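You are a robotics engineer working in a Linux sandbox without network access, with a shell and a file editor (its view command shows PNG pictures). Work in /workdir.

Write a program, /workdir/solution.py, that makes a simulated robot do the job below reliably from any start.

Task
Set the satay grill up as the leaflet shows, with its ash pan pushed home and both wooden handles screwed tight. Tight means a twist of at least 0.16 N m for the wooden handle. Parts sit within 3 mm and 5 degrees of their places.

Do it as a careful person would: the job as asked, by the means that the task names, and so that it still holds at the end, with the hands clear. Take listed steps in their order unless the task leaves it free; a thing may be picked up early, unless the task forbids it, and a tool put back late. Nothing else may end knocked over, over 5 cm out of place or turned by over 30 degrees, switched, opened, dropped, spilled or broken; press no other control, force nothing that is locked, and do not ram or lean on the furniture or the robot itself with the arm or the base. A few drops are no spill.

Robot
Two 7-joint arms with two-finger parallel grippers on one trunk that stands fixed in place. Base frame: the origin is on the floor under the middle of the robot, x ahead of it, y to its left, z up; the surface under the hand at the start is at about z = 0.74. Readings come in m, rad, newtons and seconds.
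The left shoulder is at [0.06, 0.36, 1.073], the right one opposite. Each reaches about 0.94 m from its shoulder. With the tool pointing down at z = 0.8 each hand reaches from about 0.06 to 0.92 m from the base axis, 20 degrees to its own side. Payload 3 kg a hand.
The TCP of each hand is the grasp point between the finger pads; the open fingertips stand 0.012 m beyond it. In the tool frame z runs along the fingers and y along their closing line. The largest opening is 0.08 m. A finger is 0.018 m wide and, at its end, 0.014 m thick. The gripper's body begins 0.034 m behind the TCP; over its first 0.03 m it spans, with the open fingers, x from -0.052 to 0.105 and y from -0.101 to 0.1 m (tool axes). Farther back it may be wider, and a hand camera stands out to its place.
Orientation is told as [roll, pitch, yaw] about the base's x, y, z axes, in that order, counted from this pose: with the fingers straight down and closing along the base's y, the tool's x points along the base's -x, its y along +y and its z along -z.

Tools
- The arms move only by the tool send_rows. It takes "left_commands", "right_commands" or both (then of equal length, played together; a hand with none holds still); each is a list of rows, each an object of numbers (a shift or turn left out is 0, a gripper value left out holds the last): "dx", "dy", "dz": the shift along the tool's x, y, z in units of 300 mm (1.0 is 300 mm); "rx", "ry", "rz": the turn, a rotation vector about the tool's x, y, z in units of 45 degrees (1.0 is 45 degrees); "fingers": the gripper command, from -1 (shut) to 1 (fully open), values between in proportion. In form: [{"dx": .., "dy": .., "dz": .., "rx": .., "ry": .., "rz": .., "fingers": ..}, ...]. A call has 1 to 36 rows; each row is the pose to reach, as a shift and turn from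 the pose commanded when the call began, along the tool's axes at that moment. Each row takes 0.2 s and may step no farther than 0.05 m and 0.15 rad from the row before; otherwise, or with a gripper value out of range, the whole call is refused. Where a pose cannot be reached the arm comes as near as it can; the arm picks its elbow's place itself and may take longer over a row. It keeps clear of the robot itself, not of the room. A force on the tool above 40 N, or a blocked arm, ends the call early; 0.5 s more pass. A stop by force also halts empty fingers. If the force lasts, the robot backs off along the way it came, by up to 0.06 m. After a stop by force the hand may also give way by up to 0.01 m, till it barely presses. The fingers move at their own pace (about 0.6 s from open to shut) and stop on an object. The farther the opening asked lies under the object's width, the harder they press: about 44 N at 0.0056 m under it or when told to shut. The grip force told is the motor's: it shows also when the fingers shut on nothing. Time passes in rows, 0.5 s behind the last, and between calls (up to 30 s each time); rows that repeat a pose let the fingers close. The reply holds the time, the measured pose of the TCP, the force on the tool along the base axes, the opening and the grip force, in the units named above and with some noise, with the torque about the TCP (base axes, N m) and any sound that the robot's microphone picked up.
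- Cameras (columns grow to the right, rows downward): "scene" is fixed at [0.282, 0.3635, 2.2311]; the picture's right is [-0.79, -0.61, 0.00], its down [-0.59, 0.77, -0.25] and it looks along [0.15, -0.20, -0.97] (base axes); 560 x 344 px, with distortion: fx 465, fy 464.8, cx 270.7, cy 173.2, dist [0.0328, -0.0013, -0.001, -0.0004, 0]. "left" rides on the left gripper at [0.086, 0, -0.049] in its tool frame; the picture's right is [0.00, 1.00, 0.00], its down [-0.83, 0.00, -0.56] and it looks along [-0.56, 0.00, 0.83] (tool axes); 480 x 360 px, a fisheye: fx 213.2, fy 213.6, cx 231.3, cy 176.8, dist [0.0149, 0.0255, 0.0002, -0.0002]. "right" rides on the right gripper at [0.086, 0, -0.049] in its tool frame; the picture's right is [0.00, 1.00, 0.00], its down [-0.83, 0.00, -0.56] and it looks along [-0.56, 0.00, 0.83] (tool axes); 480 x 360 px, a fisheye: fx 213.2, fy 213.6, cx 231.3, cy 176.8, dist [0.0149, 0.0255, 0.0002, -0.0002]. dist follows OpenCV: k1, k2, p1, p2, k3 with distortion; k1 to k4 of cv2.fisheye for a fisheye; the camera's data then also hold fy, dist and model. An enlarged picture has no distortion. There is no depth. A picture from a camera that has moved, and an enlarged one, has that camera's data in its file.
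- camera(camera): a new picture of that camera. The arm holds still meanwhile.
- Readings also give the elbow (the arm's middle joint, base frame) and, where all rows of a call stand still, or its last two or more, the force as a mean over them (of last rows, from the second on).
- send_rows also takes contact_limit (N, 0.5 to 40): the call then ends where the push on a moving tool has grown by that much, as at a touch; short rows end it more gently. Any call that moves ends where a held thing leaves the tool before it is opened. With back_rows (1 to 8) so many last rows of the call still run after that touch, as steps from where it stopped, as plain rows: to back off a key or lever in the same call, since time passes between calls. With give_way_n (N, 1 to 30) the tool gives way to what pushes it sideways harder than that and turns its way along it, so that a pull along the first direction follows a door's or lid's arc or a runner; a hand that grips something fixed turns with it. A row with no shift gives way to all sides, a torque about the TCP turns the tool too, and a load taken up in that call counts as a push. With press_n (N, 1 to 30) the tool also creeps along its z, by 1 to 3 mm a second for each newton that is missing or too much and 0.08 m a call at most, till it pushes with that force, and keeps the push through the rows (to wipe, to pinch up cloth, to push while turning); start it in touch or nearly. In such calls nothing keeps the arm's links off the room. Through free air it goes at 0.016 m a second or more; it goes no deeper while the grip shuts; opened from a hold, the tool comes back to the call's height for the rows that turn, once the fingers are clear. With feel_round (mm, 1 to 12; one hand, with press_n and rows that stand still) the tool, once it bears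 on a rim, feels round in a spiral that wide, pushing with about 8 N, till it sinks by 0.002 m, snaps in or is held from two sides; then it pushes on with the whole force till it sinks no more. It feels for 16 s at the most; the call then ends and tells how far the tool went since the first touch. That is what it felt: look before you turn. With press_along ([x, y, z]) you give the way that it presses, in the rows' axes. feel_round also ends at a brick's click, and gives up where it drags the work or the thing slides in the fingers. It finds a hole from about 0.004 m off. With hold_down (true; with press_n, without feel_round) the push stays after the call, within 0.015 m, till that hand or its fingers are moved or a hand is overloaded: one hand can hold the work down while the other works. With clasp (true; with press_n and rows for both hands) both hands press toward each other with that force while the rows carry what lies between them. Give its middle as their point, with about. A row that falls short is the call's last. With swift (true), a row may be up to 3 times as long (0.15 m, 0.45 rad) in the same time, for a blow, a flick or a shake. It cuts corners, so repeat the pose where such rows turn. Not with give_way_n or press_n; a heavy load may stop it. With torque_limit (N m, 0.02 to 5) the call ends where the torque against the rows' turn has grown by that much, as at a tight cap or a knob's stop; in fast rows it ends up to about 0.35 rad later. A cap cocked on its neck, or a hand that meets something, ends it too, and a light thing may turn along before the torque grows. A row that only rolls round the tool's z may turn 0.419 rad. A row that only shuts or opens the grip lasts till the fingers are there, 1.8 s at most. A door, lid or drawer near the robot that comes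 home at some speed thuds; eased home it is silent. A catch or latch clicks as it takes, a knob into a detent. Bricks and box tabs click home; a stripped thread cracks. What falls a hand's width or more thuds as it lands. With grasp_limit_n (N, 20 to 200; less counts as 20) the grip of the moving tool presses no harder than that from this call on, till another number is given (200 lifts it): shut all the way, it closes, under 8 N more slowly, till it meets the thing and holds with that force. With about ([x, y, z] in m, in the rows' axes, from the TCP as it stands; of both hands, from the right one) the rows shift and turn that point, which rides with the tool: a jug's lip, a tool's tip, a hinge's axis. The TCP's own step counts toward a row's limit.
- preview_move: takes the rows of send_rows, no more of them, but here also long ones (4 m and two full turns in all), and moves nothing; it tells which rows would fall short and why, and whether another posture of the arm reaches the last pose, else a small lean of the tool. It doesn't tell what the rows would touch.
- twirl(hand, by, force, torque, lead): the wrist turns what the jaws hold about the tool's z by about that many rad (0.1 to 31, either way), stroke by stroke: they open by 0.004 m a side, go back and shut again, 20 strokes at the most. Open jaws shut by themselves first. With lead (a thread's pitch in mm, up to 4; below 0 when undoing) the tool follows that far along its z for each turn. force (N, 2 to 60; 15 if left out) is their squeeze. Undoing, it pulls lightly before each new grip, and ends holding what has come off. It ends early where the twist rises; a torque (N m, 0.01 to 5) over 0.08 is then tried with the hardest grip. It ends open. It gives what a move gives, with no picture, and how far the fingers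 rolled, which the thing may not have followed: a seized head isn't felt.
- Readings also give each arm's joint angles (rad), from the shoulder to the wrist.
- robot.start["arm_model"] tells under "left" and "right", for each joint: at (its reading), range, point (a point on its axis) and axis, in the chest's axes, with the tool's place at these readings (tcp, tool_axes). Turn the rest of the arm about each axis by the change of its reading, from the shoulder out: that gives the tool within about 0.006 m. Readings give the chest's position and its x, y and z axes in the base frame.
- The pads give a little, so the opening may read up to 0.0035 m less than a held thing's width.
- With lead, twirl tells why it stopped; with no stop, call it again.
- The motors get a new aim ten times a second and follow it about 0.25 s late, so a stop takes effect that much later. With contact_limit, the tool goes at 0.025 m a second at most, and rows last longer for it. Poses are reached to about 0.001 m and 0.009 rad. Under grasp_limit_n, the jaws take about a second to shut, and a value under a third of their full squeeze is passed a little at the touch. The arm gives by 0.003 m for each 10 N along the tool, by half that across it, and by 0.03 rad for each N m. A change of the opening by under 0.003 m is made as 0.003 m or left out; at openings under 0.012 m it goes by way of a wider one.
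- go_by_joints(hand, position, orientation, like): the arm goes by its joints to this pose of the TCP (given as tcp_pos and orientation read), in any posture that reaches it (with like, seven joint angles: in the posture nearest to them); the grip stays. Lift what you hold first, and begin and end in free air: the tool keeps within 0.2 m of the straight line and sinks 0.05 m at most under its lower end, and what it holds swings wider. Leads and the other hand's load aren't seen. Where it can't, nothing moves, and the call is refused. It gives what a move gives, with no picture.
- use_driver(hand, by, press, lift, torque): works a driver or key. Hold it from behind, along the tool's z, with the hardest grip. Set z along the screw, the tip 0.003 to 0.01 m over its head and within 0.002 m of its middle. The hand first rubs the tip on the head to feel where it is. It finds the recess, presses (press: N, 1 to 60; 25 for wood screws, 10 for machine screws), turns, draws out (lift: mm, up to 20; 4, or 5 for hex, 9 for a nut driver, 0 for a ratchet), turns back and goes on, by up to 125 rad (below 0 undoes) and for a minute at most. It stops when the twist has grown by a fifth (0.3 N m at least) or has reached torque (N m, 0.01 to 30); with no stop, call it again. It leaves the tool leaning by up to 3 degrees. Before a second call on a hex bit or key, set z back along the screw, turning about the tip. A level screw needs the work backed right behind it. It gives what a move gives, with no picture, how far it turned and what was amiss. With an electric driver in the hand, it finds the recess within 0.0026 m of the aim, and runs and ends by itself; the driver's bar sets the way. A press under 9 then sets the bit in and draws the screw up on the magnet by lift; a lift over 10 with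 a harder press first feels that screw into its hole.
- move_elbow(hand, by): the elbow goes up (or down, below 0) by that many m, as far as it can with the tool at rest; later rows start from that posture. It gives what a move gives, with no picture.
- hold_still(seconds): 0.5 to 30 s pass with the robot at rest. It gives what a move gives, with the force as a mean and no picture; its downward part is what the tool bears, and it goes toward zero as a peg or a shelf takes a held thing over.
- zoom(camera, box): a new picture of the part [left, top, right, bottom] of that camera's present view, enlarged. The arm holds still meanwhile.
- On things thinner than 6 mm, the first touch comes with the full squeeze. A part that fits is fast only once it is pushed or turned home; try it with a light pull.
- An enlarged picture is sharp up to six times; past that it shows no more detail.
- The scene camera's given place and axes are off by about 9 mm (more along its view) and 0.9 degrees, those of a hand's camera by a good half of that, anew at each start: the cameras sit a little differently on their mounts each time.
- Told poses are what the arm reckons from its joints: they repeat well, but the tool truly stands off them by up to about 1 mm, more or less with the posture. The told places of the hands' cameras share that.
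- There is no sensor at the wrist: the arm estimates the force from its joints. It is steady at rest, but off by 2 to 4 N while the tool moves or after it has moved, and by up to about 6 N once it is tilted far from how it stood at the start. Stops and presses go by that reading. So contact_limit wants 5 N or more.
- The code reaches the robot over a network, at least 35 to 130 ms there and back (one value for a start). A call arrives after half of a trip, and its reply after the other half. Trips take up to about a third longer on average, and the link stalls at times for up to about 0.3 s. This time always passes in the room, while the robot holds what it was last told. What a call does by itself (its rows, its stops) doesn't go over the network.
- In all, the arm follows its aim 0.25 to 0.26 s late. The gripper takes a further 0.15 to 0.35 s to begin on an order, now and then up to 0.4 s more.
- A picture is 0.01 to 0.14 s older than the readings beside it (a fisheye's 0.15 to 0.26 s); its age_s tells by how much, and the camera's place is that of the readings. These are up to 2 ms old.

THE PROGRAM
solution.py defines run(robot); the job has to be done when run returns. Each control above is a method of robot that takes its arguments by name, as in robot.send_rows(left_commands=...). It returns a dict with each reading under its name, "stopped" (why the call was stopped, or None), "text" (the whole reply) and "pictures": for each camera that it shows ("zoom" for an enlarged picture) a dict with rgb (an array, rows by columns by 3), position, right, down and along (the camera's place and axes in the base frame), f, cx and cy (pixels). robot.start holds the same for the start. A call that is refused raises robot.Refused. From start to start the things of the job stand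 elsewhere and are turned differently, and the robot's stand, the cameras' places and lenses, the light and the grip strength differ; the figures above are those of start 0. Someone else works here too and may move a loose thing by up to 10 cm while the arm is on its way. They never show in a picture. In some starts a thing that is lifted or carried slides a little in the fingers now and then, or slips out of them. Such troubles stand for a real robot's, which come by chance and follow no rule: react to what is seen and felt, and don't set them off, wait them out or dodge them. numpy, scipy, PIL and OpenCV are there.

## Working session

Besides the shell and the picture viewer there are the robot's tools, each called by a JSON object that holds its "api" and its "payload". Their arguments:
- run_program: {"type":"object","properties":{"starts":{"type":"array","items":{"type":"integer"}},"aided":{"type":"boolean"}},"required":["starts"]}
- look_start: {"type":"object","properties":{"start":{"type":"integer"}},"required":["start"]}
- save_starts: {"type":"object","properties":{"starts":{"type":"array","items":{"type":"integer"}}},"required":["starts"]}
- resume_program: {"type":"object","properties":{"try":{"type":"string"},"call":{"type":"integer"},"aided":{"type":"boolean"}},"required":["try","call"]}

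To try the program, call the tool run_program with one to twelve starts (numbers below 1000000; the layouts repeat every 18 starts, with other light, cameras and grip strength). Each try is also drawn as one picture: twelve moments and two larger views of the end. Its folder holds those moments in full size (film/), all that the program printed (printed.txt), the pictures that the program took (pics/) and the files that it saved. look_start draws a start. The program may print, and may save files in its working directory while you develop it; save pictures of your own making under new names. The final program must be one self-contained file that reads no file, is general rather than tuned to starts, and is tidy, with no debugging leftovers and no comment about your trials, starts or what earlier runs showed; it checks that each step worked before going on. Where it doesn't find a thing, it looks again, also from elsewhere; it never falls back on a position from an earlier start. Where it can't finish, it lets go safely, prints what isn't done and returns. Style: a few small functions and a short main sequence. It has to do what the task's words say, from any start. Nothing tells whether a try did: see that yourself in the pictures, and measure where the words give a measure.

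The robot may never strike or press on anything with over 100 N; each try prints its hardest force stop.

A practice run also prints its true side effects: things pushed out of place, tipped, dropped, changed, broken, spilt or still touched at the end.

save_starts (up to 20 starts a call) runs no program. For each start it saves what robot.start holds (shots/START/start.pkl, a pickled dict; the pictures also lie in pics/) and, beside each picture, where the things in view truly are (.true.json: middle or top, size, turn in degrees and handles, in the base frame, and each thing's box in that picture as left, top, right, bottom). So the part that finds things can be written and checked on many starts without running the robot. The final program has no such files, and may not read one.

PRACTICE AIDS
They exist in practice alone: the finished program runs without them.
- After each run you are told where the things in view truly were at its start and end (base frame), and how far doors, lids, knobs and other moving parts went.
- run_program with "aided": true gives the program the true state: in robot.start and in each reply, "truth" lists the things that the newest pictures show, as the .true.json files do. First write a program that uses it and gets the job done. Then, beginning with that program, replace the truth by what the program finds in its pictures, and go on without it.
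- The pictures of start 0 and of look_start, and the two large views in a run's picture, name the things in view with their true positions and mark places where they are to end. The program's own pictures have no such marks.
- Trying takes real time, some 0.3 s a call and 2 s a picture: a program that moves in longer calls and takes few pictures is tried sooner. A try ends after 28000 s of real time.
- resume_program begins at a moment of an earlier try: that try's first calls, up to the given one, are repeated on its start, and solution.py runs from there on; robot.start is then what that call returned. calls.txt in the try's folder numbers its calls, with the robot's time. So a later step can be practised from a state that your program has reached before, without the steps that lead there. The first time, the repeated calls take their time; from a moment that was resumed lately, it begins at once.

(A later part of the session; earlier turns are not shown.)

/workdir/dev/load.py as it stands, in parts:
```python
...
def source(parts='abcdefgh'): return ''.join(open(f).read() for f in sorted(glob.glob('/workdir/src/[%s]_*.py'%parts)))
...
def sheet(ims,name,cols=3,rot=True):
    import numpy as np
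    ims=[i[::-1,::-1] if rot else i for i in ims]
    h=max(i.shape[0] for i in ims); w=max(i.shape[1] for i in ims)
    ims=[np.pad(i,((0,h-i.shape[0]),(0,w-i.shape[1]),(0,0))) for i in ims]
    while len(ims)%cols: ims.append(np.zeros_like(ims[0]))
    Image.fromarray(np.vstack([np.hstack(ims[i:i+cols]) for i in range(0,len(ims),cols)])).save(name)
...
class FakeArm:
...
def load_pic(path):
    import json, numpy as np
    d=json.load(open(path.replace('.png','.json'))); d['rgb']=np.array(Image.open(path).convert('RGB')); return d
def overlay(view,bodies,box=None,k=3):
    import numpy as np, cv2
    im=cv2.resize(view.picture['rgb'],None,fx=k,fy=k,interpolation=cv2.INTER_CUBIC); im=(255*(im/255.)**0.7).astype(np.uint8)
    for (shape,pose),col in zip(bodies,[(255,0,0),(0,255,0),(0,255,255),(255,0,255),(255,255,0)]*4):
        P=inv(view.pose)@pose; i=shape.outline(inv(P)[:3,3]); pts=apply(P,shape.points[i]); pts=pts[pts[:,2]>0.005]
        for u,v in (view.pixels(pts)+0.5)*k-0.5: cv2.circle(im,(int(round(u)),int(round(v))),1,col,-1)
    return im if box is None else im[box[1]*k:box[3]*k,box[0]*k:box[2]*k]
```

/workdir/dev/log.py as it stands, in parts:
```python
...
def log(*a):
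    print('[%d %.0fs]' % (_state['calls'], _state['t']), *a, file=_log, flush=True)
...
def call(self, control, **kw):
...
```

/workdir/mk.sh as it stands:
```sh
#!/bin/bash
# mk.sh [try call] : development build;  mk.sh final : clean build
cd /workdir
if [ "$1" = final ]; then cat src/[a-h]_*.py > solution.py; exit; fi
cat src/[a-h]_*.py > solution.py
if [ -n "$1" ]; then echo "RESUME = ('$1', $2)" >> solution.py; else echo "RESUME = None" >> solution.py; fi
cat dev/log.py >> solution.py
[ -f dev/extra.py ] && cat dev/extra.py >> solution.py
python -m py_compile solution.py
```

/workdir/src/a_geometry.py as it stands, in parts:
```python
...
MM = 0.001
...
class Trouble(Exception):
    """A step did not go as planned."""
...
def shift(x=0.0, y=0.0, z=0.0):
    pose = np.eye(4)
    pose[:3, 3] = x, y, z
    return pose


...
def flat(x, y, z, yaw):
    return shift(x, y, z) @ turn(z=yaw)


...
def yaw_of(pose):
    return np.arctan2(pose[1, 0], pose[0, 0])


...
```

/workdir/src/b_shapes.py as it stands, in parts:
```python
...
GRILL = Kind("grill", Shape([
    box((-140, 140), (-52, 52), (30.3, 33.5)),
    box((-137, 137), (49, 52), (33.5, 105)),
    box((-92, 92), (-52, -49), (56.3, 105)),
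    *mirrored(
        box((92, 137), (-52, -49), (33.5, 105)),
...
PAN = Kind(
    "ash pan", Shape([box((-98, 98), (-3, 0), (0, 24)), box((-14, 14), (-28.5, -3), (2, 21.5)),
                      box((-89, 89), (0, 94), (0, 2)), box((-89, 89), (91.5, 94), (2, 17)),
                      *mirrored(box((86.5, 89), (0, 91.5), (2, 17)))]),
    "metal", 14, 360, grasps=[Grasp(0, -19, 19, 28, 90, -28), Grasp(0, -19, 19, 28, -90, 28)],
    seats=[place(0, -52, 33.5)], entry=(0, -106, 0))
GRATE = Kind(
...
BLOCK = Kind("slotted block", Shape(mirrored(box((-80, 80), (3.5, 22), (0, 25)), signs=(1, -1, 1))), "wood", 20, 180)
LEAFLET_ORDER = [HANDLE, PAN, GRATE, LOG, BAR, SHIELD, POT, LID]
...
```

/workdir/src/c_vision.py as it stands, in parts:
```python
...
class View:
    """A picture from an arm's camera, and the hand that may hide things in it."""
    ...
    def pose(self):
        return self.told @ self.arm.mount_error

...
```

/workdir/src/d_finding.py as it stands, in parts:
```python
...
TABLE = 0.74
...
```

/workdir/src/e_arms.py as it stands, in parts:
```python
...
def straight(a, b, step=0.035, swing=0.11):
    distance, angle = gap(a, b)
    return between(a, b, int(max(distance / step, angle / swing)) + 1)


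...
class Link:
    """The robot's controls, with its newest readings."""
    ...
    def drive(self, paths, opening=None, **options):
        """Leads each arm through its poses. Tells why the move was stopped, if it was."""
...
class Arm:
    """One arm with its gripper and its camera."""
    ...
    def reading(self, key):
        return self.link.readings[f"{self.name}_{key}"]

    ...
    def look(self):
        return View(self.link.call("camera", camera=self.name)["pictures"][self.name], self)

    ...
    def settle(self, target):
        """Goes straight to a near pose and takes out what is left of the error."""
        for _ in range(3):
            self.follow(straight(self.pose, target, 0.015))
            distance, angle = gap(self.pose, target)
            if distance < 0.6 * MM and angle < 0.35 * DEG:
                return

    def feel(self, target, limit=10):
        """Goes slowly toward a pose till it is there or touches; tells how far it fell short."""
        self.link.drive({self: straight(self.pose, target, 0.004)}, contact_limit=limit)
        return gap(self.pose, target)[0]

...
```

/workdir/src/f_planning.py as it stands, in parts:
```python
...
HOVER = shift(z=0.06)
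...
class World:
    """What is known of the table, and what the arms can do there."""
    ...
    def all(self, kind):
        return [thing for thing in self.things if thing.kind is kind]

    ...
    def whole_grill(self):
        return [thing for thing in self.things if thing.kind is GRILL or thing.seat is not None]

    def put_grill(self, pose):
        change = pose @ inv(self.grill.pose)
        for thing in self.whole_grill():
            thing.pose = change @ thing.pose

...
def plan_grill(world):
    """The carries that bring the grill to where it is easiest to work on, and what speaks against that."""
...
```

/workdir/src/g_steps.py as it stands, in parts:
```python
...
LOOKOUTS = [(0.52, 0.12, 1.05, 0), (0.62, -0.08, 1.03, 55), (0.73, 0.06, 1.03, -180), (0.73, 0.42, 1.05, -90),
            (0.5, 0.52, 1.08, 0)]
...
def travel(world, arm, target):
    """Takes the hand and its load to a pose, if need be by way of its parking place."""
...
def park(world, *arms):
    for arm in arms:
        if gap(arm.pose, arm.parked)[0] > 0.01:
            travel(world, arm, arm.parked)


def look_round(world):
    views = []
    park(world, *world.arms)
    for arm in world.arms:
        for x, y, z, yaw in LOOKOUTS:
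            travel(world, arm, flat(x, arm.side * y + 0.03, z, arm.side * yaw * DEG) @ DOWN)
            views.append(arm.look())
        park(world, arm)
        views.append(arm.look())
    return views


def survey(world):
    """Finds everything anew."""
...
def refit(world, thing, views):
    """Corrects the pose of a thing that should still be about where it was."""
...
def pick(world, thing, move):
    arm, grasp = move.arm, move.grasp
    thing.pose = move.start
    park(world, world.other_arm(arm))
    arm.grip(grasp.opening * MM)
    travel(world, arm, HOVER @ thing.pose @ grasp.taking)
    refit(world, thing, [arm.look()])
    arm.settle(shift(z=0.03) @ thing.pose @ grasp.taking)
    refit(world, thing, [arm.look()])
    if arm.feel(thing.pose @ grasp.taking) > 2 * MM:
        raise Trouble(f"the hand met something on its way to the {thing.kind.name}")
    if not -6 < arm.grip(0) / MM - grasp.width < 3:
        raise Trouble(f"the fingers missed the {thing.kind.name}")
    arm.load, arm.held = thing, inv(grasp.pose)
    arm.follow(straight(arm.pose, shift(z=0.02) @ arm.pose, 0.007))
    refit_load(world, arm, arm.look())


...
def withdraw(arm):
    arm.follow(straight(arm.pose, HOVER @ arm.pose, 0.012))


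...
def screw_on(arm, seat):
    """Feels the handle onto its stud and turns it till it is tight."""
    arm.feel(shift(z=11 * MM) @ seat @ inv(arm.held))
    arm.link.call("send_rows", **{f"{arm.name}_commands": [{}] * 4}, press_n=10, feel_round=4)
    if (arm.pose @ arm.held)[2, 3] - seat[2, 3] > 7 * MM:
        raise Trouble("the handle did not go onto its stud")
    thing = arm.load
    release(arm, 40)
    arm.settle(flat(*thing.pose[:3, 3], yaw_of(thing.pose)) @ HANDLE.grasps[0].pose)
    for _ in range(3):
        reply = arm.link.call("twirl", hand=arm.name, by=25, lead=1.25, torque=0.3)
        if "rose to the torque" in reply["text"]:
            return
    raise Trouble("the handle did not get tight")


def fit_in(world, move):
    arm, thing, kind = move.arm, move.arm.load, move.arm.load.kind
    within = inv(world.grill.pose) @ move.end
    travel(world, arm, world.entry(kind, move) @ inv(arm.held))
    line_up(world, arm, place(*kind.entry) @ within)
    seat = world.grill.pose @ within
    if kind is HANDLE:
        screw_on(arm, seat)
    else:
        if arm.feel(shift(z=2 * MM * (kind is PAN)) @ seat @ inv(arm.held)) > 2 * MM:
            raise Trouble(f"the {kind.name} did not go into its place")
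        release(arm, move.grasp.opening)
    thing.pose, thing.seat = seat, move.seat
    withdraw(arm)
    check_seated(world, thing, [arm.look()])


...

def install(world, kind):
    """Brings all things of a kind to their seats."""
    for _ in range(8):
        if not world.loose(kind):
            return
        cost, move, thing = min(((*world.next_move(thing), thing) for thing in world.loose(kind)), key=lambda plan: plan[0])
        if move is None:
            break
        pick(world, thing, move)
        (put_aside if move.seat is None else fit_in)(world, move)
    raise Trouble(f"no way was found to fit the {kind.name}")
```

```bash
cd /workdir && python - <<'EOF'
p='src/b_shapes.py'; s=open(p).read()
s=s.replace("entry=(0, -106, 0))","entry=(0, -106, 3))")
open(p,'w').write(s)
p='src/g_steps.py'; s=open(p).read()
s=s.replace('''    arm.feel(shift(z=11 * MM) @ seat @ inv(arm.held))
    arm.link.call("send_rows", **{f"{arm.name}_commands": [{}] * 4}, press_n=10, feel_round=4)
''','''    if arm.feel(shift(z=4 * MM) @ seat @ inv(arm.held)) > 3 * MM:
        arm.link.call("send_rows", **{f"{arm.name}_commands": [{}] * 4}, press_n=10, feel_round=4)
''')
s=s.replace("arm.feel(shift(z=2 * MM * (kind is PAN)) @ seat @ inv(arm.held))","arm.feel(seat @ inv(arm.held))")
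s=s.replace('''def install(world, kind):''','''def carry_grill(world, carry):
    """Both hands take the grill by its walls and set it down elsewhere."""
    grill, hands = world.grill, list(zip(world.arms, carry.grips))
    park(world, *world.arms)
    for arm, grip in hands:
        arm.grip(14 * MM)
        travel(world, arm, HOVER @ grill.pose @ grip)
    refit(world, grill, [arm.look() for arm in world.arms])
    for arm, grip in hands:
        arm.settle(shift(z=0.035) @ grill.pose @ grip)
        if arm.feel(grill.pose @ grip) > 2 * MM:
            raise Trouble("the hand met something on its way to the grill's wall")
    if not all([0.5 * MM < arm.grip(0) < 6 * MM for arm in world.arms]):
        raise Trouble("the fingers missed the grill's wall")
    end = flat(*carry.path[-1][:2, 3], TABLE, yaw_of(carry.path[-1]))
    poses = [*straight(grill.pose, carry.path[0], 0.004), *carry.path, *straight(carry.path[-1], end, 0.004)]
    stopped = world.arms[0].link.drive({arm: [pose @ inv(grill.pose) @ arm.pose for pose in poses] for arm in world.arms})
    if stopped:
        raise Trouble(f"the grill could not be carried ({stopped})")
    world.put_grill(end)
    for arm in world.arms:
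        arm.grip(14 * MM)
    for arm in world.arms:
        withdraw(arm)
    refit(world, grill, [arm.look() for arm in world.arms])


def let_go(world):
    """Sets down what a hand still holds, where it came from, and takes the hands up."""
    for arm in world.arms:
        if arm.load and arm.reading("opening") > 1 * MM:
            put_back(world, arm)
        arm.load = None
        arm.grip(min(0.08, max(arm.reading("opening") + 8 * MM, 14 * MM)))
    for arm in world.arms:
        if arm.pose[2, 3] < TABLE + 0.15:
            withdraw(arm)


def put_back(world, arm):
    withdraw(arm)
    travel(world, arm, shift(z=0.03) @ arm.taken_at @ inv(arm.held))
    arm.feel(arm.taken_at @ inv(arm.held))


def install(world, kind):''')
s=s.replace("    arm.load, arm.held = thing, inv(grasp.pose)\n","    arm.load, arm.held, arm.taken_at = thing, inv(grasp.pose), thing.pose\n")
s=s.replace('''    for arm in world.arms:
        for x, y, z, yaw in LOOKOUTS:''','''    for arm in world.arms:
        arm.grip(0.08)
        for x, y, z, yaw in LOOKOUTS:''')
open(p,'w').write(s)
EOF
cat > src/h_main.py <<'EOF'


def run(robot):
    link = Link(robot)
    world = World([Arm(link, "left", 1), Arm(link, "right", -1)])
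    for attempt in range(3):
        try:
            survey(world)
            if len(world.whole_grill()) == 1:
                for carry in plan_grill(world)[1]:
                    carry_grill(world, carry)
            for kind in LEAFLET_ORDER:
                install(world, kind)
            park(world, *world.arms)
            return
        except Trouble as trouble:
            print(trouble)
            let_go(world)
EOF
./mk.sh
```

```text
(no output)
```

{"api": "run_program", "payload": {"starts": [14,12,9,0], "aided": true}}

```text
start 14: the program ran to its end; ended at 748 s after 239 calls; force stops 1, the hardest at 42 N; side effects: grill ash is still touched; picture: runs/015_start14/film.png
truly, at the start (base frame, m): satay grill middle [0.678, 0.028, 0.798], turned -92.0 degrees; ash pan middle [0.482, -0.016, 0.752], turned -104.0 degrees; fire grate middle [0.596, 0.32, 0.757], turned 0.0 degrees; charcoal log middle [0.418, 0.185, 0.757], turned -89.0 degrees; skewer bar middle [0.579, -0.27, 0.749], turned 4.0 degrees; charcoal log middle [0.413, 0.359, 0.757], turned 82.0 degrees; skewer bar middle [0.596, -0.341, 0.749], turned 3.0 degrees; wind shield middle [0.679, 0.454, 0.788], turned -4.0 degrees; basting pot middle [0.498, -0.205, 0.764], turned 0.0 degrees; basting pot lid middle [0.536, -0.406, 0.755], turned -103.0 degrees; wooden handle middle [0.438, -0.432, 0.756], turned 147.0 degrees; wooden handle middle [0.675, -0.481, 0.756], turned -128.0 degrees
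truly, at the end (base frame, m): satay grill middle [0.672, 0.022, 0.798], turned -88.0 degrees; ash pan middle [0.444, -0.006, 0.802], turned -105.0 degrees; fire grate middle [0.596, 0.32, 0.757], turned 0.0 degrees; charcoal log middle [0.418, 0.185, 0.757], turned -89.0 degrees; skewer bar middle [0.579, -0.27, 0.749], turned 4.0 degrees; charcoal log middle [0.413, 0.359, 0.757], turned 82.0 degrees; skewer bar middle [0.596, -0.341, 0.749], turned 3.0 degrees; wind shield middle [0.679, 0.454, 0.788], turned -4.0 degrees; basting pot middle [0.498, -0.205, 0.764], turned 0.0 degrees; basting pot lid middle [0.536, -0.406, 0.755], turned -103.0 degrees; wooden handle middle [0.706, -0.174, 0.847], turned 91.0 degrees; wooden handle middle [0.696, 0.22, 0.847], turned 92.0 degrees; slotted block middle [0.679, 0.454, 0.753], turned -94.0 degrees
the ash pan did not go into its place
the ash pan did not go into its place
the ash pan did not go into its place
w 11 (right hand): the force on the tool passed its limit at 42 N (the readings are from after the stop); the commanded pose is now the measured one)

start 12: the program ran to its end; ended at 870 s after 333 calls; force stops 0; side effects: none; picture: runs/015_start12/film.png
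truly, at the start (base frame, m): satay grill middle [0.676, 0.174, 0.798], turned -91.0 degrees; ash pan middle [0.478, 0.159, 0.752], turned -83.0 degrees; fire grate middle [0.601, 0.468, 0.757], turned -1.0 degrees; charcoal log middle [0.429, 0.36, 0.757], turned 21.0 degrees; skewer bar middle [0.743, -0.095, 0.749], turned 3.0 degrees; charcoal log middle [0.526, 0.347, 0.757], turned -88.0 degrees; skewer bar middle [0.561, -0.166, 0.749], turned -1.0 degrees; wind shield middle [0.527, 0.583, 0.788], turned -20.0 degrees; basting pot middle [0.47, -0.035, 0.764], turned -68.0 degrees; basting pot lid middle [0.595, -0.26, 0.755], turned 175.0 degrees; wooden handle middle [0.674, -0.23, 0.756], turned 106.0 degrees; wooden handle middle [0.497, -0.311, 0.756], turned -33.0 degrees; grill leaflet middle [0.915, 0.26, 0.873], turned -83.0 degrees; satay tray middle [0.92, -0.3, 0.751], turned -93.0 degrees
truly, at the end (base frame, m): satay grill middle [0.679, 0.17, 0.798], turned -92.0 degrees; ash pan middle [0.689, 0.169, 0.786], turned -92.0 degrees; fire grate middle [0.707, 0.168, 0.818], turned -92.0 degrees; charcoal log middle [0.711, 0.24, 0.822], turned 88.0 degrees; skewer bar middle [0.743, -0.095, 0.749], turned 3.0 degrees; charcoal log middle [0.707, 0.098, 0.822], turned -92.0 degrees; skewer bar middle [0.563, -0.165, 0.749], turned -1.0 degrees; wind shield middle [0.527, 0.583, 0.788], turned -20.0 degrees; basting pot middle [0.47, -0.035, 0.764], turned -68.0 degrees; basting pot lid middle [0.595, -0.26, 0.755], turned 175.0 degrees; wooden handle middle [0.701, -0.028, 0.847], turned -176.0 degrees; wooden handle middle [0.715, 0.366, 0.847], turned -177.0 degrees; satay tray middle [0.92, -0.3, 0.751], turned -93.0 degrees
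the ash pan did not go into its place
the skewer bar did not go into its place
the skewer bar did not go into its place

start 9: the program ran to its end; ended at 715 s after 240 calls; force stops 0; side effects: none; picture: runs/015_start9/film.png
truly, at the start (base frame, m): satay grill middle [0.633, 0.063, 0.798], turned -98.0 degrees; ash pan middle [0.405, 0.027, 0.752], turned -92.0 degrees; fire grate middle [0.532, 0.369, 0.757], turned 3.0 degrees; charcoal log middle [0.398, 0.21, 0.757], turned -80.0 degrees; skewer bar middle [0.538, -0.212, 0.749], turned -1.0 degrees; charcoal log middle [0.475, 0.235, 0.757], turned -94.0 degrees; skewer bar middle [0.541, -0.418, 0.749], turned 174.0 degrees; wind shield middle [0.464, 0.48, 0.788], turned -11.0 degrees; basting pot middle [0.388, -0.132, 0.764], turned -141.0 degrees; basting pot lid middle [0.48, -0.271, 0.755], turned 108.0 degrees; wooden handle middle [0.679, -0.262, 0.756], turned -48.0 degrees; wooden handle middle [0.578, -0.33, 0.756], turned 44.0 degrees; grill leaflet middle [0.898, 0.1, 0.873], turned -90.0 degrees; satay tray middle [0.87, -0.4, 0.751], turned -93.0 degrees
truly, at the end (base frame, m): satay grill middle [0.631, 0.061, 0.798], turned -97.0 degrees; ash pan middle [0.641, 0.058, 0.786], turned -97.0 degrees; fire grate middle [0.532, 0.369, 0.757], turned 3.0 degrees; charcoal log middle [0.398, 0.21, 0.757], turned -80.0 degrees; skewer bar middle [0.538, -0.212, 0.749], turned -1.0 degrees; charcoal log middle [0.475, 0.235, 0.757], turned -94.0 degrees; skewer bar middle [0.541, -0.418, 0.749], turned 174.0 degrees; wind shield middle [0.464, 0.48, 0.788], turned -11.0 degrees; basting pot middle [0.388, -0.132, 0.764], turned -141.0 degrees; basting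 pot lid middle [0.48, -0.271, 0.755], turned 108.0 degrees; wooden handle middle [0.686, 0.253, 0.847], turned -4.0 degrees; wooden handle middle [0.635, -0.138, 0.847], turned -95.0 degrees; slotted block middle [0.464, 0.48, 0.753], turned -101.0 degrees; marinade basin middle [0.87, 0.52, 0.781], turned -90.0 degrees; grill leaflet middle [0.898, 0.1, 0.873], turned -90.0 degrees
the right hand did not get where it was sent (stopped in row 9 (right hand): the held thing left the tool; the commanded pose is now the measured one)
the ash pan did not go into its place
the fire grate does not lie well in the fingers

start 0: the program ran to its end; ended at 473 s after 145 calls; force stops 0; side effects: none; picture: runs/015_start0/film.png
truly, at the start (base frame, m): satay grill middle [0.686, 0.1, 0.798], turned -90.0 degrees; ash pan middle [0.508, 0.099, 0.752], turned -84.0 degrees; fire grate middle [0.668, 0.404, 0.757], turned 1.0 degrees; charcoal log middle [0.488, 0.344, 0.757], turned -89.0 degrees; skewer bar middle [0.828, 0.066, 0.749], turned 89.0 degrees; charcoal log middle [0.559, 0.283, 0.757], turned -106.0 degrees; skewer bar middle [0.676, -0.196, 0.749], turned -173.0 degrees; wind shield middle [0.618, 0.548, 0.788], turned -23.0 degrees; basting pot middle [0.504, -0.063, 0.764], turned -172.0 degrees; basting pot lid middle [0.482, -0.29, 0.755], turned 123.0 degrees; wooden handle middle [0.649, -0.412, 0.756], turned -153.0 degrees; wooden handle middle [0.665, -0.328, 0.756], turned -154.0 degrees; slotted block middle [0.618, 0.548, 0.753], turned -113.0 degrees
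truly, at the end (base frame, m): satay grill middle [0.685, 0.1, 0.798], turned -90.0 degrees; ash pan middle [0.694, 0.097, 0.786], turned -90.0 degrees; fire grate middle [0.67, 0.404, 0.757], turned 1.0 degrees; charcoal log middle [0.488, 0.344, 0.757], turned -89.0 degrees; skewer bar middle [0.828, 0.066, 0.749], turned 89.0 degrees; charcoal log middle [0.559, 0.283, 0.757], turned -106.0 degrees; skewer bar middle [0.676, -0.196, 0.749], turned -173.0 degrees; wind shield middle [0.618, 0.548, 0.788], turned -23.0 degrees; basting pot middle [0.504, -0.063, 0.764], turned -172.0 degrees; basting pot lid middle [0.482, -0.29, 0.755], turned 123.0 degrees; wooden handle middle [0.713, 0.297, 0.847], turned -30.0 degrees; wooden handle middle [0.714, -0.097, 0.847], turned -176.0 degrees; slotted block middle [0.618, 0.548, 0.753], turned -113.0 degrees; marinade basin middle [0.97, 0.57, 0.781], turned -90.0 degrees; grill leaflet middle [0.999, 0.167, 0.873], turned -90.0 degrees
the fire grate does not lie well in the fingers
the left hand did not get where it was sent (stopped in row 21 (left hand): the held thing left the tool; the commanded pose is now the measured one)
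```

```bash
cd /workdir; cat > lg.sh <<'EOF'
#!/bin/bash
# lg.sh run [from-pattern] : compact log
f=/workdir/runs/$1/log.txt
if [ -n "$2" ]; then sed -n "/$2/,\$p" $f; else cat $f; fi | grep -v '^  ' | sed -e 's/the force on the tool changed by as much as was asked[^[]*/TOUCH /; s/-0\.0\b/0/g; s/\b0\.0\b/0/g; s/    / /; s/wooden //; s/, /,/g' | cut -c1-${3:-210}
EOF
chmod +x lg.sh; ./lg.sh 015_start12 'PICK ash' | head -120
```

```text
[121 435s] PICK ash pan right grasp [1] from [0.446,0.155,0.74] to [0.654,0.173,0.774] seat
[125 447s] fit refit ash pan q 0.94 chg [-1.0,-1.0,0,0,0,0.3] err [-0.8,-1.2,0] tilt 0/0 yaw -83.0/-83.1
[127 448s] fit refit ash pan q 0.76 chg [-1.1,1.6,0,0,0,0] err [-1.9,0.4,0] tilt 0/0 yaw -83.0/-83.1
[131 454s] fit refit_load ash pan q 0.96 chg [1.2,0.3,-0.9,-0.3,0.1,0.1] err [-1.2,-0.2,1.5] tilt 0/0.4 yaw -83.0/-83.2
[131 454s] FIT_IN
[133 456s] fit refit_load ash pan q 0.96 chg [-0.1,0.3,0.5,0.1,0,0] err [-1.4,-0.5,1.0] tilt 0/0.1 yaw -93.0/-93.0
[133 456s] fit refit grill q 0.70 chg [1.2,-4.3,0,0,0,-0.2] err [1.2,-4.0,0] tilt 0/0 yaw -93.0/-93.2
[135 458s] fit refit_load ash pan q 0.96 chg [0.3,0.2,0.1,0,0,0] err [-1.0,-0.6,1.4] tilt 0/0.1 yaw -93.0/-93.0
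[135 458s] fit refit grill q 0.74 chg [0.1,-0.1,0,0,0,0] err [1.3,-4.1,0] tilt 0/0 yaw -93.0/-93.2
[139 463s] send_rows {'contact_limit': 10} stopped in row 7 (right hand): TOUCH [([0.3,0.4,-1.7],0.0299)]
[139 463s] TROUBLE in fit_in the ash pan did not go into its place
[139 463s] LET_GO
[145 474s] SURVEY
[174 544s]   found [('grill',''),('handle','S'),('handle','S'),('grate',''),('pan',''),('log',''),('log',''),('pot',''),('lid',''),('bar',''),('bar',''),('block',''),('shield','')] [[2.4,3.2,-0.6,0,0.2,-0.1],[2
[174 544s] PICK ash pan right grasp [1] from [0.446,0.157,0.74] to [0.657,0.172,0.774] seat
[177 583s] fit refit ash pan q 0.90 chg [-0.3,-2.2,0,0,0,0.1] err [-0.1,-2.6,0] tilt 0/0 yaw -83.0/-83.4
[179 584s] fit refit ash pan q 0.72 chg [-0.2,1.4,0,0,0,-0.1] err [-0.2,-1.1,0] tilt 0/0 yaw -83.0/-83.5
[183 590s] fit refit_load ash pan q 0.96 chg [-0.9,0.3,1.1,-0.4,0,0] err [-1.6,-1.9,-1.0] tilt 0/0.3 yaw -83.0/-83.5
[183 590s] FIT_IN
[185 592s] fit refit_load ash pan q 0.97 chg [0.2,0.2,0.1,0.1,0.1,-0.1] err [-1.5,-1.0,-1.3] tilt 0/0.4 yaw -92.0/-92.2
[185 592s] fit refit grill q 0.89 chg [-0.9,-3.6,0,0,0,0] err [-0.6,-2.9,0] tilt 0/0 yaw -92.0/-92.1
[188 594s] fit refit_load ash pan q 0.98 chg [-0.1,0.4,0.1,-0.1,0,0] err [-1.5,-1.8,-0.8] tilt 0/0.1 yaw -92.0/-92.2
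[188 594s] fit refit grill q 0.92 chg [-0.1,-0.3,0,0,0,0] err [-0.7,-3.2,0] tilt 0/0 yaw -92.0/-92.0
[193 605s] fit refit grill q 0.82 chg [-0.8,1.5,0,0,0,-0.1] err [-1.5,-1.6,0] tilt 0/0 yaw -92.0/-92.1
[193 605s] fit check_seated ash pan q 0.98 chg [0.7,-0.2,-1.0,0,-0.1,0] err [-1.5,-1.7,-1.5] tilt 0/0.2 yaw -92.0/-92.2
[193 605s] PICK fire grate left grasp [0] from [0.602,0.468,0.74] to [0.707,0.167,0.804] seat
[197 620s] fit refit fire grate q 0.87 chg [-0.3,-0.2,0,0,0,0] err [0.4,0.2,-0.5] tilt 0/0 yaw -1.0/-0.8
[199 621s] fit refit fire grate q 0.55 chg [0.1,0.4,0,0,0,0] err [0.4,0.6,-0.5] tilt 0/0 yaw -1.0/-0.8
[203 626s] fit refit_load fire grate q 0.45 chg [0.8,-0.1,-1.3,-0.1,-0.1,0] err [0.6,-0.5,1.0] tilt 0/0.2 yaw -1.0/-0.8
[203 626s] FIT_IN
[205 632s] fit refit_load fire grate q 0.51 chg [0.7,0.2,0.3,-0.1,-0.1,-0.1] err [-0.2,-0.4,0.9] tilt 0/0.4 yaw -92.0/-92.1
[205 632s] fit refit grill q 0.85 chg [0.5,2.1,0,0,0,0] err [-1.0,0.5,0] tilt 0/0 yaw -92.0/-92.2
[208 635s] fit refit_load fire grate q 0.49 chg [-2.1,0,-0.2,0.1,1.2,0.1] err [1.4,-0.3,0.5] tilt 0/1.1 yaw -92.0/-92.1
[208 635s] fit refit grill q 0.82 chg [0.4,-1.2,0,0,0,0.1] err [-0.6,-0.7,0] tilt 0/0 yaw -92.0/-92.0
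[215 645s] fit refit grill q 0.73 chg [0.1,0,0,0,0,0] err [-0.5,-0.7,0] tilt 0/0 yaw -92.0/-92.0
[215 645s] fit check_seated fire grate q 0.65 chg [0.3,-1.6,-2.1,0.4,-0.3,-0.2] err [-0.7,0,0.4] tilt 0/0.5 yaw -92.0/-92.2
[215 645s] PICK charcoal log left grasp [4] from [0.428,0.361,0.74] to [0.71,0.239,0.808] seat
[218 654s] fit refit charcoal log q 0.74 chg [1.1,-0.4,0,0,0,-0.2] err [0.4,0.3,0] tilt 0/0 yaw 21.0/-159.3
[222 657s] fit refit charcoal log q 0.78 chg [-0.4,-0.5,0,0,0,0] err [-0.1,-0.2,0] tilt 0/0 yaw 21.0/-159.3
[226 662s] fit refit_load charcoal log q 0.75 chg [-0.4,-0.4,-1.2,0.1,-0.3,0.1] err [-0.3,-0.1,1.4] tilt 0/0.3 yaw 21.0/-159.2
[226 662s] FIT_IN
[228 667s] fit refit_load charcoal log q 0.48 chg [0.5,0.5,-0.8,0,-1.2,0] err [0.3,0.3,2.3] tilt 0/1.0 yaw 88.0/-92.1
[228 667s] fit refit grill q 0.62 chg [0.6,0.7,0,0,0,-0.3] err [0,0,0] tilt 0/0 yaw -92.0/-92.3
[235 676s] fit refit grill q 0.72 chg [0,0.9,0,0,0,0.1] err [0.1,0.9,0] tilt 0/0 yaw -92.0/-92.2
[235 676s] fit check_seated charcoal log q 0.42 chg [0,0,-1.3,0.1,0.2,-0.1] err [0.3,0.8,1.7] tilt 0/0.2 yaw 88.0/-92.3
[235 676s] PICK charcoal log left grasp [4] from [0.527,0.35,0.74] to [0.706,0.099,0.808] seat
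[238 681s] fit refit charcoal log q 0.86 chg [-0.1,-2.8,0,0,0,-0.8] err [0.5,0.1,0] tilt 0/0 yaw -88.0/-88.2
[240 682s] fit refit charcoal log q 0.75 chg [-0.1,-0.2,0,0,0,-0.1] err [0.4,-0.1,0] tilt 0/0 yaw -88.0/-88.3
[244 688s] fit refit_load charcoal log q 0.70 chg [0.8,0.1,-1.3,-0.1,0.5,-0.1] err [-0.1,-0.1,0.9] tilt 0/0.5 yaw -88.0/-88.4
[244 688s] FIT_IN
[246 692s] fit refit_load charcoal log q 0.52 chg [2.1,-0.3,-0.6,0,0,-0.1] err [-0.5,2.6,1.8] tilt 1/0.1 yaw -92.0/-91.9
[246 692s] fit refit grill q 0.55 chg [0.7,-0.7,0,0,0,0.1] err [0.8,0.2,0] tilt 0/0 yaw -92.0/-92.1
[249 694s] fit refit_load charcoal log q 0.52 chg [-1.9,0.3,0.1,-0.1,0.4,0] err [0.1,0.6,2.1] tilt 1/0.4 yaw -92.0/-92.4
[249 694s] fit refit grill q 0.56 chg [0.1,-0.2,0,0,0,0] err [0.9,0,0] tilt 0/0 yaw -92.0/-92.1
[256 704s] fit refit grill q 0.58 chg [-0.2,0,0,0,0,-0.1] err [0.7,0.1,0] tilt 0/0 yaw -92.0/-92.3
[256 704s] fit check_seated charcoal log q 0.42 chg [-1.7,0.4,-0.9,0.1,0,0.1] err [-0.1,1.7,2.1] tilt 0/0.1 yaw -92.0/-92.2
[256 704s] PICK skewer bar left grasp [22] from [0.561,-0.168,0.74] to [0.679,0.17,0.841] seat
[259 711s] fit refit skewer bar q 0.99 chg [-1.4,2.6,0,0,0,0] err [-1.3,1.0,-0.4] tilt 0/0 yaw -1.0/179.4
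[262 713s] fit refit skewer bar q 0.92 chg [-0.7,-1.3,0,0,0,0] err [-2.0,-0.3,-0.4] tilt 0/0 yaw -1.0/179.3
[266 718s] fit refit_load skewer bar q 0.83 chg [0.1,-0.4,-1.5,0.1,-0.1,0.1] err [-2.3,0.7,1.3] tilt 0/0.2 yaw -1.0/179.2
[266 718s] FIT_IN
[268 723s] fit refit_load skewer bar q 1.00 chg [0,0.4,-3.0,0,-0.1,-0.1] err [0.2,-3.2,4.1] tilt 0/0.3 yaw 88.0/-92.4
[268 723s] fit refit grill q 0.58 chg [-1.2,0,0,0,0,0.3] err [-0.5,0.1,0] tilt 0/0 yaw -92.0/-92.0
[270 725s] fit refit_load skewer bar q 1.00 chg [0,0,-1.3,0,-0.8,-0.1] err [-0.4,-2.8,5.8] tilt 0/0.7 yaw 88.0/-91.8
[270 725s] fit refit grill q 0.61 chg [1.3,-0.7,0,0,0,-0.3] err [0.9,-0.6,0] tilt 0/0 yaw -92.0/-92.3
[274 730s] send_rows {'contact_limit': 10} stopped in row 7 (left hand): TOUCH [([0.3,0.6,0.9],0.0097)]
[274 730s] TROUBLE in fit_in the skewer bar did not go into its place
[274 730s] LET_GO
[277 739s] send_rows {'contact_limit': 10} stopped in row 9 (left hand): TOUCH [([0.3,0.1,1.8],0.0097)]
[280 744s] SURVEY
[309 814s]   found [('grill',''),('handle','S'),('handle','S'),('grate','S'),('pan','S'),('log','S'),('log','S'),('pot',''),('lid',''),('bar',''),('bar',''),('block',''),('shield','')] [[2.5,3.2,-0.6,0,0.1,-0.1
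[309 814s] PICK skewer bar left grasp [22] from [0.562,-0.167,0.74] to [0.679,0.17,0.841] seat
[312 838s] fit refit skewer bar q 0.95 chg [-1.0,1.5,0,0,0,0] err [-1.8,0.1,-0.4] tilt 0/0 yaw -1.0/179.4
[314 839s] fit refit skewer bar q 0.97 chg [-0.7,0,0,0,0,0] err [-2.6,0.1,-0.4] tilt 0/0 yaw -1.0/179.3
[318 844s] fit refit_load skewer bar q 0.83 chg [0,-0.2,-0.7,0,-0.3,0.1] err [-2.2,-0.2,1.3] tilt 0/0.4 yaw -1.0/179.1
[318 844s] FIT_IN
[320 849s] fit refit_load skewer bar q 1.00 chg [0.2,0.3,-3.0,0,0.6,-0.1] err [0.3,-2.2,4.4] tilt 0/0.1 yaw 88.0/-92.1
[320 849s] fit refit grill q 0.63 chg [0.7,-0.9,0,0,0,-0.3] err [1.1,-0.9,0] tilt 0/0 yaw -92.0/-92.4
[323 851s] fit refit_load skewer bar q 1.00 chg [0,0,-1.2,0,-1.0,-0.1] err [-0.5,-2.1,5.4] tilt 0/0.9 yaw 88.0/-92.5
[323 851s] fit refit grill q 0.60 chg [-0.4,0.2,0,0,0,0.1] err [0.7,-0.6,0] tilt 0/0 yaw -92.0/-92.3
[327 857s] send_rows {'contact_limit': 10} stopped in row 8 (left hand): TOUCH [([-0.7,-1.8,1.3],0.0094)]
[327 857s] TROUBLE in fit_in the skewer bar did not go into its place
[327 857s] LET_GO
[330 866s] send_rows {'contact_limit': 10} stopped in row 9 (left hand): TOUCH [([0.2,0.1,1.6],0.0094)]
[333 870s] END
```

```bash
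cd /workdir && ./lg.sh 015_start9 | grep -v "fit refit " | cut -c1-170 | head -60; echo; ./lg.sh 015_start0 | grep -v "fit refit " | cut -c1-170 | tail -22
```

```text
[0 0s] SURVEY
[30 70s]   found [('grill',''),('grate',''),('pan',''),('log',''),('log',''),('pot',''),('lid',''),('handle',''),('handle',''),('bar',''),('bar',''),('block',''),('shield
[30 70s] PICK handle right grasp [7] from [0.596,-0.312,0.756] to [0.556,-0.066,0.797] spot
[40 112s] fit refit_load handle q 0.88 chg [1.3,0.5,-1.4,0,0.8,0] err [-1.0,-0.5,1.8] tilt 90/88.8 yaw -47.0/33.0
[40 112s] PUT_ASIDE
[42 118s] fit refit_load handle q 0.87 chg [-1.0,0.8,-0.6,0,0.2,0.1] err [-2.5,0.1,0.5] tilt 1/0.4 yaw 142.0/142.0
[46 125s] PICK handle right grasp [0] from [0.556,-0.066,0.797] to [0.635,-0.137,0.82] seat
[55 140s] fit refit_load handle q 0.85 chg [0,-0.5,-0.5,0,-0.2,0] err [-0.5,-1.1,0.1] tilt 0/0.5 yaw 141.0/-8.4
[55 140s] FIT_IN
[57 146s] fit refit_load handle q 0.76 chg [-1.0,1.3,-0.4,-0.2,-0.2,0] err [-1.0,-0.5,0.6] tilt 1/0.5 yaw -99.0/112.0
[58 147s] SCREW_ON right
[63 229s] twirl {'hand': 'right','by': 25,'lead': 1.25,'torque': 0.3} the twist at the wrist rose to the torque asked for fingers rolled: 18.692 / strokes: 8 [([0.4,0.8,0
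[65 231s] fit check_seated handle q 0.84 chg [0.8,0.2,0.3,0.5,0.1,0] err [-0.8,-0.4,-0.7] tilt 0/0.5 yaw -96.0/112.0
[65 231s] PICK handle right grasp [7] from [0.695,-0.284,0.756] to [0.555,-0.066,0.797] spot
[74 243s] fit refit_load handle q 0.78 chg [1.4,-1.1,-1.4,0,1.0,-0.1] err [-1.1,-1.1,1.5] tilt 90/88.9 yaw -130.0/-40.4
[74 243s] PUT_ASIDE
[77 253s] fit refit_load handle q 0.85 chg [0.3,2.0,-0.6,0,0.5,0.1] err [-1.7,0,0] tilt 1/0.5 yaw 141.0/142.0
[80 257s] send_rows {'contact_limit': 10} stopped in row 6 (right hand): TOUCH [([-0.5,-0.2,-0.8],0.0306)]
[82 260s] PICK handle left grasp [0] from [0.555,-0.066,0.797] to [0.689,0.254,0.82] seat
[93 280s] fit refit_load handle q 0.75 chg [-0.1,0,-2.0,0.2,0.2,0] err [0.7,-0.3,0.2] tilt 0/0.2 yaw 141.0/21.5
[93 280s] FIT_IN
[95 287s] fit refit_load handle q 0.74 chg [0.1,0.3,0.5,-0.2,0.1,0] err [0.1,0.1,-0.4] tilt 0/0.2 yaw -8.0/-127.6
[97 289s] SCREW_ON left
[101 359s] twirl {'hand': 'left','by': 25,'lead': 1.25,'torque': 0.3}  fingers rolled: 16.755 / strokes: 6 [([0.2,0.5,0.1],0.0482)]
[102 385s] twirl {'hand': 'left','by': 25,'lead': 1.25,'torque': 0.3} the twist at the wrist rose to the torque asked for fingers rolled: 1.937 / strokes: 3 [([-0.1,1.3,0
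[104 387s] fit check_seated handle q 0.56 chg [0.6,0.7,0.4,0,0,0] err [0.8,-0.7,-0.6] tilt 0/0 yaw -5.0/-128.1
[104 387s] PICK ash pan right grasp [1] from [0.372,0.028,0.74] to [0.61,0.065,0.774] seat
[114 405s] fit refit_load ash pan q 0.90 chg [-0.1,0.3,0.2,-0.3,0,0] err [-2.4,-0.7,-0.5] tilt 0/0.4 yaw -92.0/-92.3
[114 405s] FIT_IN
[115 408s] send_rows {} stopped in row 9 (right hand): the held thing left the tool; the commanded pose is now the  [([-0.6,-0.3,-0.5],0)]
[115 408s] TROUBLE in fit_in the right hand did not get where it was sent (stopped in row 9 (right hand): the held thing left the tool; the commanded pose is now the meas
[115 408s] LET_GO
[118 412s] SURVEY
[147 480s]   found [('grill',''),('handle','S'),('handle','S'),('grate',''),('pan',''),('log',''),('log',''),('pot',''),('lid',''),('bar',''),('bar',''),('block',''),('sh
[147 480s] PICK ash pan right grasp [1] from [0.433,0.06,0.74] to [0.61,0.065,0.774] seat
[158 526s] fit refit_load ash pan q 0.93 chg [-0.1,0.4,-0.1,-0.3,0.5,-0.3] err [-1.6,-0.9,-0.3] tilt 0/0.3 yaw -92.0/-91.7
[158 526s] FIT_IN
[160 528s] fit refit_load ash pan q 0.96 chg [-0.1,0.2,0,-0.1,0,0] err [-1.6,-0.5,0] tilt 0/0.3 yaw -98.0/-98.1
[164 532s] fit refit_load ash pan q 0.96 chg [0,0.1,0,0.1,0,0] err [-1.8,-0.4,-0.6] tilt 0/0.3 yaw -98.0/-98.1
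[167 540s] TROUBLE in fit_in the ash pan did not go into its place
[167 540s] LET_GO
[173 552s] SURVEY
[202 621s]   found [('grill',''),('handle','S'),('handle','S'),('grate',''),('pan',''),('log',''),('log',''),('pot',''),('lid',''),('bar',''),('bar',''),('block',''),('sh
[202 621s] PICK ash pan right grasp [1] from [0.435,0.06,0.74] to [0.608,0.063,0.774] seat
[211 665s] fit refit_load ash pan q 0.96 chg [0.2,0.4,0.5,-0.3,-0.2,-0.1] err [-2.0,-1.2,-0.5] tilt 0/0.3 yaw -92.0/-91.9
[211 665s] FIT_IN
[213 668s] fit refit_load ash pan q 0.97 chg [0,0.1,-0.1,-0.1,0.1,0] err [-1.8,-0.5,0.4] tilt 0/0.3 yaw -98.0/-97.5
[217 671s] fit refit_load ash pan q 0.98 chg [0.1,0.2,0.3,0,-0.1,-0.1] err [-1.7,-0.2,-0.1] tilt 0/0.1 yaw -97.0/-97.1
[222 681s] fit check_seated ash pan q 0.98 chg [0.7,0.1,-0.3,-0.1,-0.2,0] err [-1.6,-0.8,-0.8] tilt 0/0.3 yaw -97.0/-97.5
[222 681s] PICK fire grate left grasp [0] from [0.532,0.369,0.74] to [0.658,0.055,0.804] seat
[234 705s] fit refit_load fire grate q 0.45 chg [0.7,-0.2,-1.2,-0.1,0.4,0] err [0.2,0.4,0.6] tilt 0/0.3 yaw 3.0/2.7
[234 705s] TROUBLE in pick the fire grate does not lie well in the fingers
[234 705s] LET_GO
[240 715s] END

[110 412s] PICK ash pan left grasp [1] from [0.475,0.096,0.74] to [0.662,0.1,0.774] seat
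[121 429s] fit refit_load ash pan q 0.95 chg [-0.4,-0.1,-0.4,-0.3,-0.2,0] err [0,0.7,-0.1] tilt 0/0.2 yaw -84.0/-84.1
[121 429s] FIT_IN
[123 432s] fit refit_load ash pan q 0.96 chg [0,0,-0.1,-0.1,0.1,-0.1] err [-0.3,0.9,-0.1] tilt 0/0.4 yaw -90.0/-90.2
[130 444s] fit check_seated ash pan q 0.99 chg [0.7,0.2,0.5,0,-0.1,0] err [0.3,0.8,0] tilt 0/0.1 yaw -90.0/-89.9
[130 444s] PICK fire grate left grasp [0] from [0.668,0.405,0.74] to [0.713,0.099,0.804] seat
[141 460s] fit refit_load fire grate q 0.45 chg [0.9,-0.1,-1.7,0,0.2,0.1] err [0.2,0.3,0.5] tilt 0/0.3 yaw 2.0/-178.3
[141 460s] FIT_IN
[143 466s] fit refit_load fire grate q 0.32 chg [1.5,-0.2,0.5,-0.1,-0.7,-0.1] err [1.8,0.5,-0.1] tilt 0/0.6 yaw -90.0/90.4
[143 466s] TROUBLE in fit_in the fire grate does not lie well in the fingers
[143 466s] LET_GO
[145 473s] send_rows {} stopped in row 21 (left hand): the held thing left the tool; the commanded pose is now the heard: thud [([0.8,-0.3,-0.1],0)]
[145 473s] TROUBLE in let_go the left hand did not get where it was sent (stopped in row 21 (left hand): the held thing left the tool; the commanded pose is now the measu
[145 473s] Traceback (most recent call last):
<run_path>.Trouble: the fire grate does not lie well in the fingers

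During handling of the above exception,another exception occurred:

Traceback (most recent call last):
<run_path>.Trouble: the left hand did not get where it was sent (stopped in row 21 (left hand): the held thing left the tool; the commanded pose is now the measured one)

[145 473s] END
```

```bash
cd /workdir && ./lg.sh 015_start14 'PICK ash' | cut -c1-150 | grep -v "refit ash" | head -50
```

```text
[115 432s] PICK ash pan right grasp [1] from [0.45,-0.007,0.74] to [0.656,0.028,0.774] seat
[127 452s] fit refit_load ash pan q 0.97 chg [-0.2,-0.3,0.8,0.1,0.4,0.1] err [-1.7,0.6,-0.2] tilt 0/0.4 yaw -104.0/-104.4
[127 452s] FIT_IN
[129 456s] fit refit_load ash pan q 0.99 chg [0,-0.6,-0.2,0,0,-0.1] err [-1.7,0.3,-0.4] tilt 0/0.3 yaw -92.0/-92.1
[129 456s] fit refit grill q 0.81 chg [-0.4,-0.9,0,0,0,0] err [0.1,-2.8,0] tilt 0/0 yaw -92.0/-92.3
[132 464s] TROUBLE in fit_in the ash pan did not go into its place
[132 464s] LET_GO
[138 477s] SURVEY
[167 548s]   found [('grill',''),('handle','S'),('handle','S'),('grate',''),('pan',''),('log',''),('log',''),('pot',''),('lid',''),('bar',''),('bar','
[167 548s] PICK ash pan right grasp [1] from [0.451,-0.007,0.74] to [0.653,0.028,0.774] seat
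[176 593s] fit refit_load ash pan q 0.98 chg [0.5,-0.3,0,-0.1,-0.1,0.1] err [-1.2,0.9,0.2] tilt 0/0.1 yaw -105.0/-104.9
[176 593s] FIT_IN
[178 596s] fit refit_load ash pan q 0.98 chg [0.2,-0.4,-0.3,-0.1,-0.1,-0.1] err [-1.4,0.5,0.5] tilt 0/0.3 yaw -92.0/-91.8
[178 596s] fit refit grill q 0.74 chg [0.7,-2.9,0,0,0,0] err [0.5,-2.6,0] tilt 0/0 yaw -92.0/-91.7
[182 599s] fit refit_load ash pan q 0.98 chg [-0.2,-0.2,0,0,-0.1,-0.1] err [-1.9,0.3,0.2] tilt 1/0.6 yaw -92.0/-91.7
[182 599s] fit refit grill q 0.76 chg [-0.2,-0.5,0,0,0,0] err [0.3,-3.1,0] tilt 0/0 yaw -92.0/-91.7
[186 604s] send_rows {'contact_limit': 10} stopped in row 6 (right hand): TOUCH [([-1.6,0.4,-3.8],0.03)]
[186 604s] TROUBLE in fit_in the ash pan did not go into its place
[186 604s] LET_GO
[192 616s] SURVEY
[221 686s]   found [('grill',''),('handle','S'),('handle','S'),('grate',''),('pan',''),('log',''),('log',''),('pot',''),('lid',''),('bar',''),('bar','
[221 686s] PICK ash pan right grasp [1] from [0.451,-0.007,0.74] to [0.655,0.027,0.774] seat
[230 730s] fit refit_load ash pan q 0.97 chg [-0.5,-0.2,-0.4,-0.2,0.5,0.2] err [-1.4,0.2,0.1] tilt 0/0.1 yaw -105.0/-105.0
[230 730s] FIT_IN
[232 733s] fit refit_load ash pan q 0.97 chg [0.6,-0.5,0.5,0.1,0.1,-0.1] err [-1.6,0.4,0.6] tilt 0/0.4 yaw -91.0/-90.7
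[232 733s] fit refit grill q 0.76 chg [0.6,-3.0,0,0,0,0] err [0.5,-2.5,0] tilt 0/0 yaw -91.0/-90.8
[234 735s] fit refit_load ash pan q 0.97 chg [-0.4,-0.2,-0.3,0,-0.1,-0.1] err [-1.3,0.9,0.4] tilt 0/0.1 yaw -91.0/-90.8
[234 735s] fit refit grill q 0.75 chg [0,0.1,0,0,0,0] err [0.5,-2.3,0] tilt 0/0 yaw -91.0/-90.8
[236 742s] send_rows {'contact_limit': 10} stopped in row 28 (right hand): TOUCH [([-2.8,1.4,-1.5],0.03)]
[236 742s] TROUBLE in fit_in the ash pan did not go into its place
[236 742s] LET_GO
[239 748s] send_rows {} stopped in row 11 (right hand): the force on the tool passed its limit at 42 N (the readin stops so far: 1,the hardest at 42 N
[239 748s] TROUBLE in let_go the right hand did not get where it was sent (stopped in row 11 (right hand): the force on the tool passed its limit at 4
[239 748s] Traceback (most recent call last):
<run_path>.Trouble: the ash pan did not go into its place

During handling of the above exception,another exception occurred:

Traceback (most recent call last):
<run_path>.Trouble: the right hand did not get where it was sent (stopped in row 11 (right hand): the force on the tool passed its limit at 42 N (the 

[239 748s] END
```

```bash
cd /workdir && cat >> dev/load.py <<'EOF'
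def run_views(run):
    """{call: View} for a run, with its calibration, and the fits that it made"""
    import numpy as np, os
    d=f'/workdir/runs/{run}'; calls=[int(l.split()[0]) for l in open(d+'/calls.txt') if l.split()[-1]=='camera']
    pics=[p for p in sorted(glob.glob(d+'/pics/*.png')) if not os.path.basename(p).startswith('000') and 'zoom' not in p]
    st=pickle.load(open(sorted(glob.glob(d+'/state*.pkl'))[0],'rb')); A={}
    for n,(m,t) in zip(('left','right'),st['arms']): A[n]=FakeArm(n); A[n].mount_error=m; A[n].table_tint=t
    class Lazy(dict):
        def __missing__(s,c):
            p=pics[calls.index(c)]; s[c]=View(load_pic(p),A[p.split('_')[-1][:-4]]); return s[c]
    V=Lazy(); V.calls=calls
    return V,pickle.load(open(d+'/fits.pkl','rb'))
EOF
cat > /tmp/o1.py <<'EOF'
exec(open('/workdir/dev/load.py').read()); exec(source('abcde'))
K={k.name:k for k in LEAFLET_ORDER+[GRILL,BLOCK]}; ims=[]
for a in sys.argv[1:]:
    run,c=a.split(':'); V,F=run_views(run); c=int(c)
    ims.append(overlay(V[c],[(K[f[1]].shape,f[3]) for f in F if f[0]==c],None,3 if len(sys.argv)<3 else 2))
sheet(ims,'pics/a.png',1 if len(ims)==1 else 2,False)
EOF
python /tmp/o1.py 015_start14:129
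```

```text
(no output)
```

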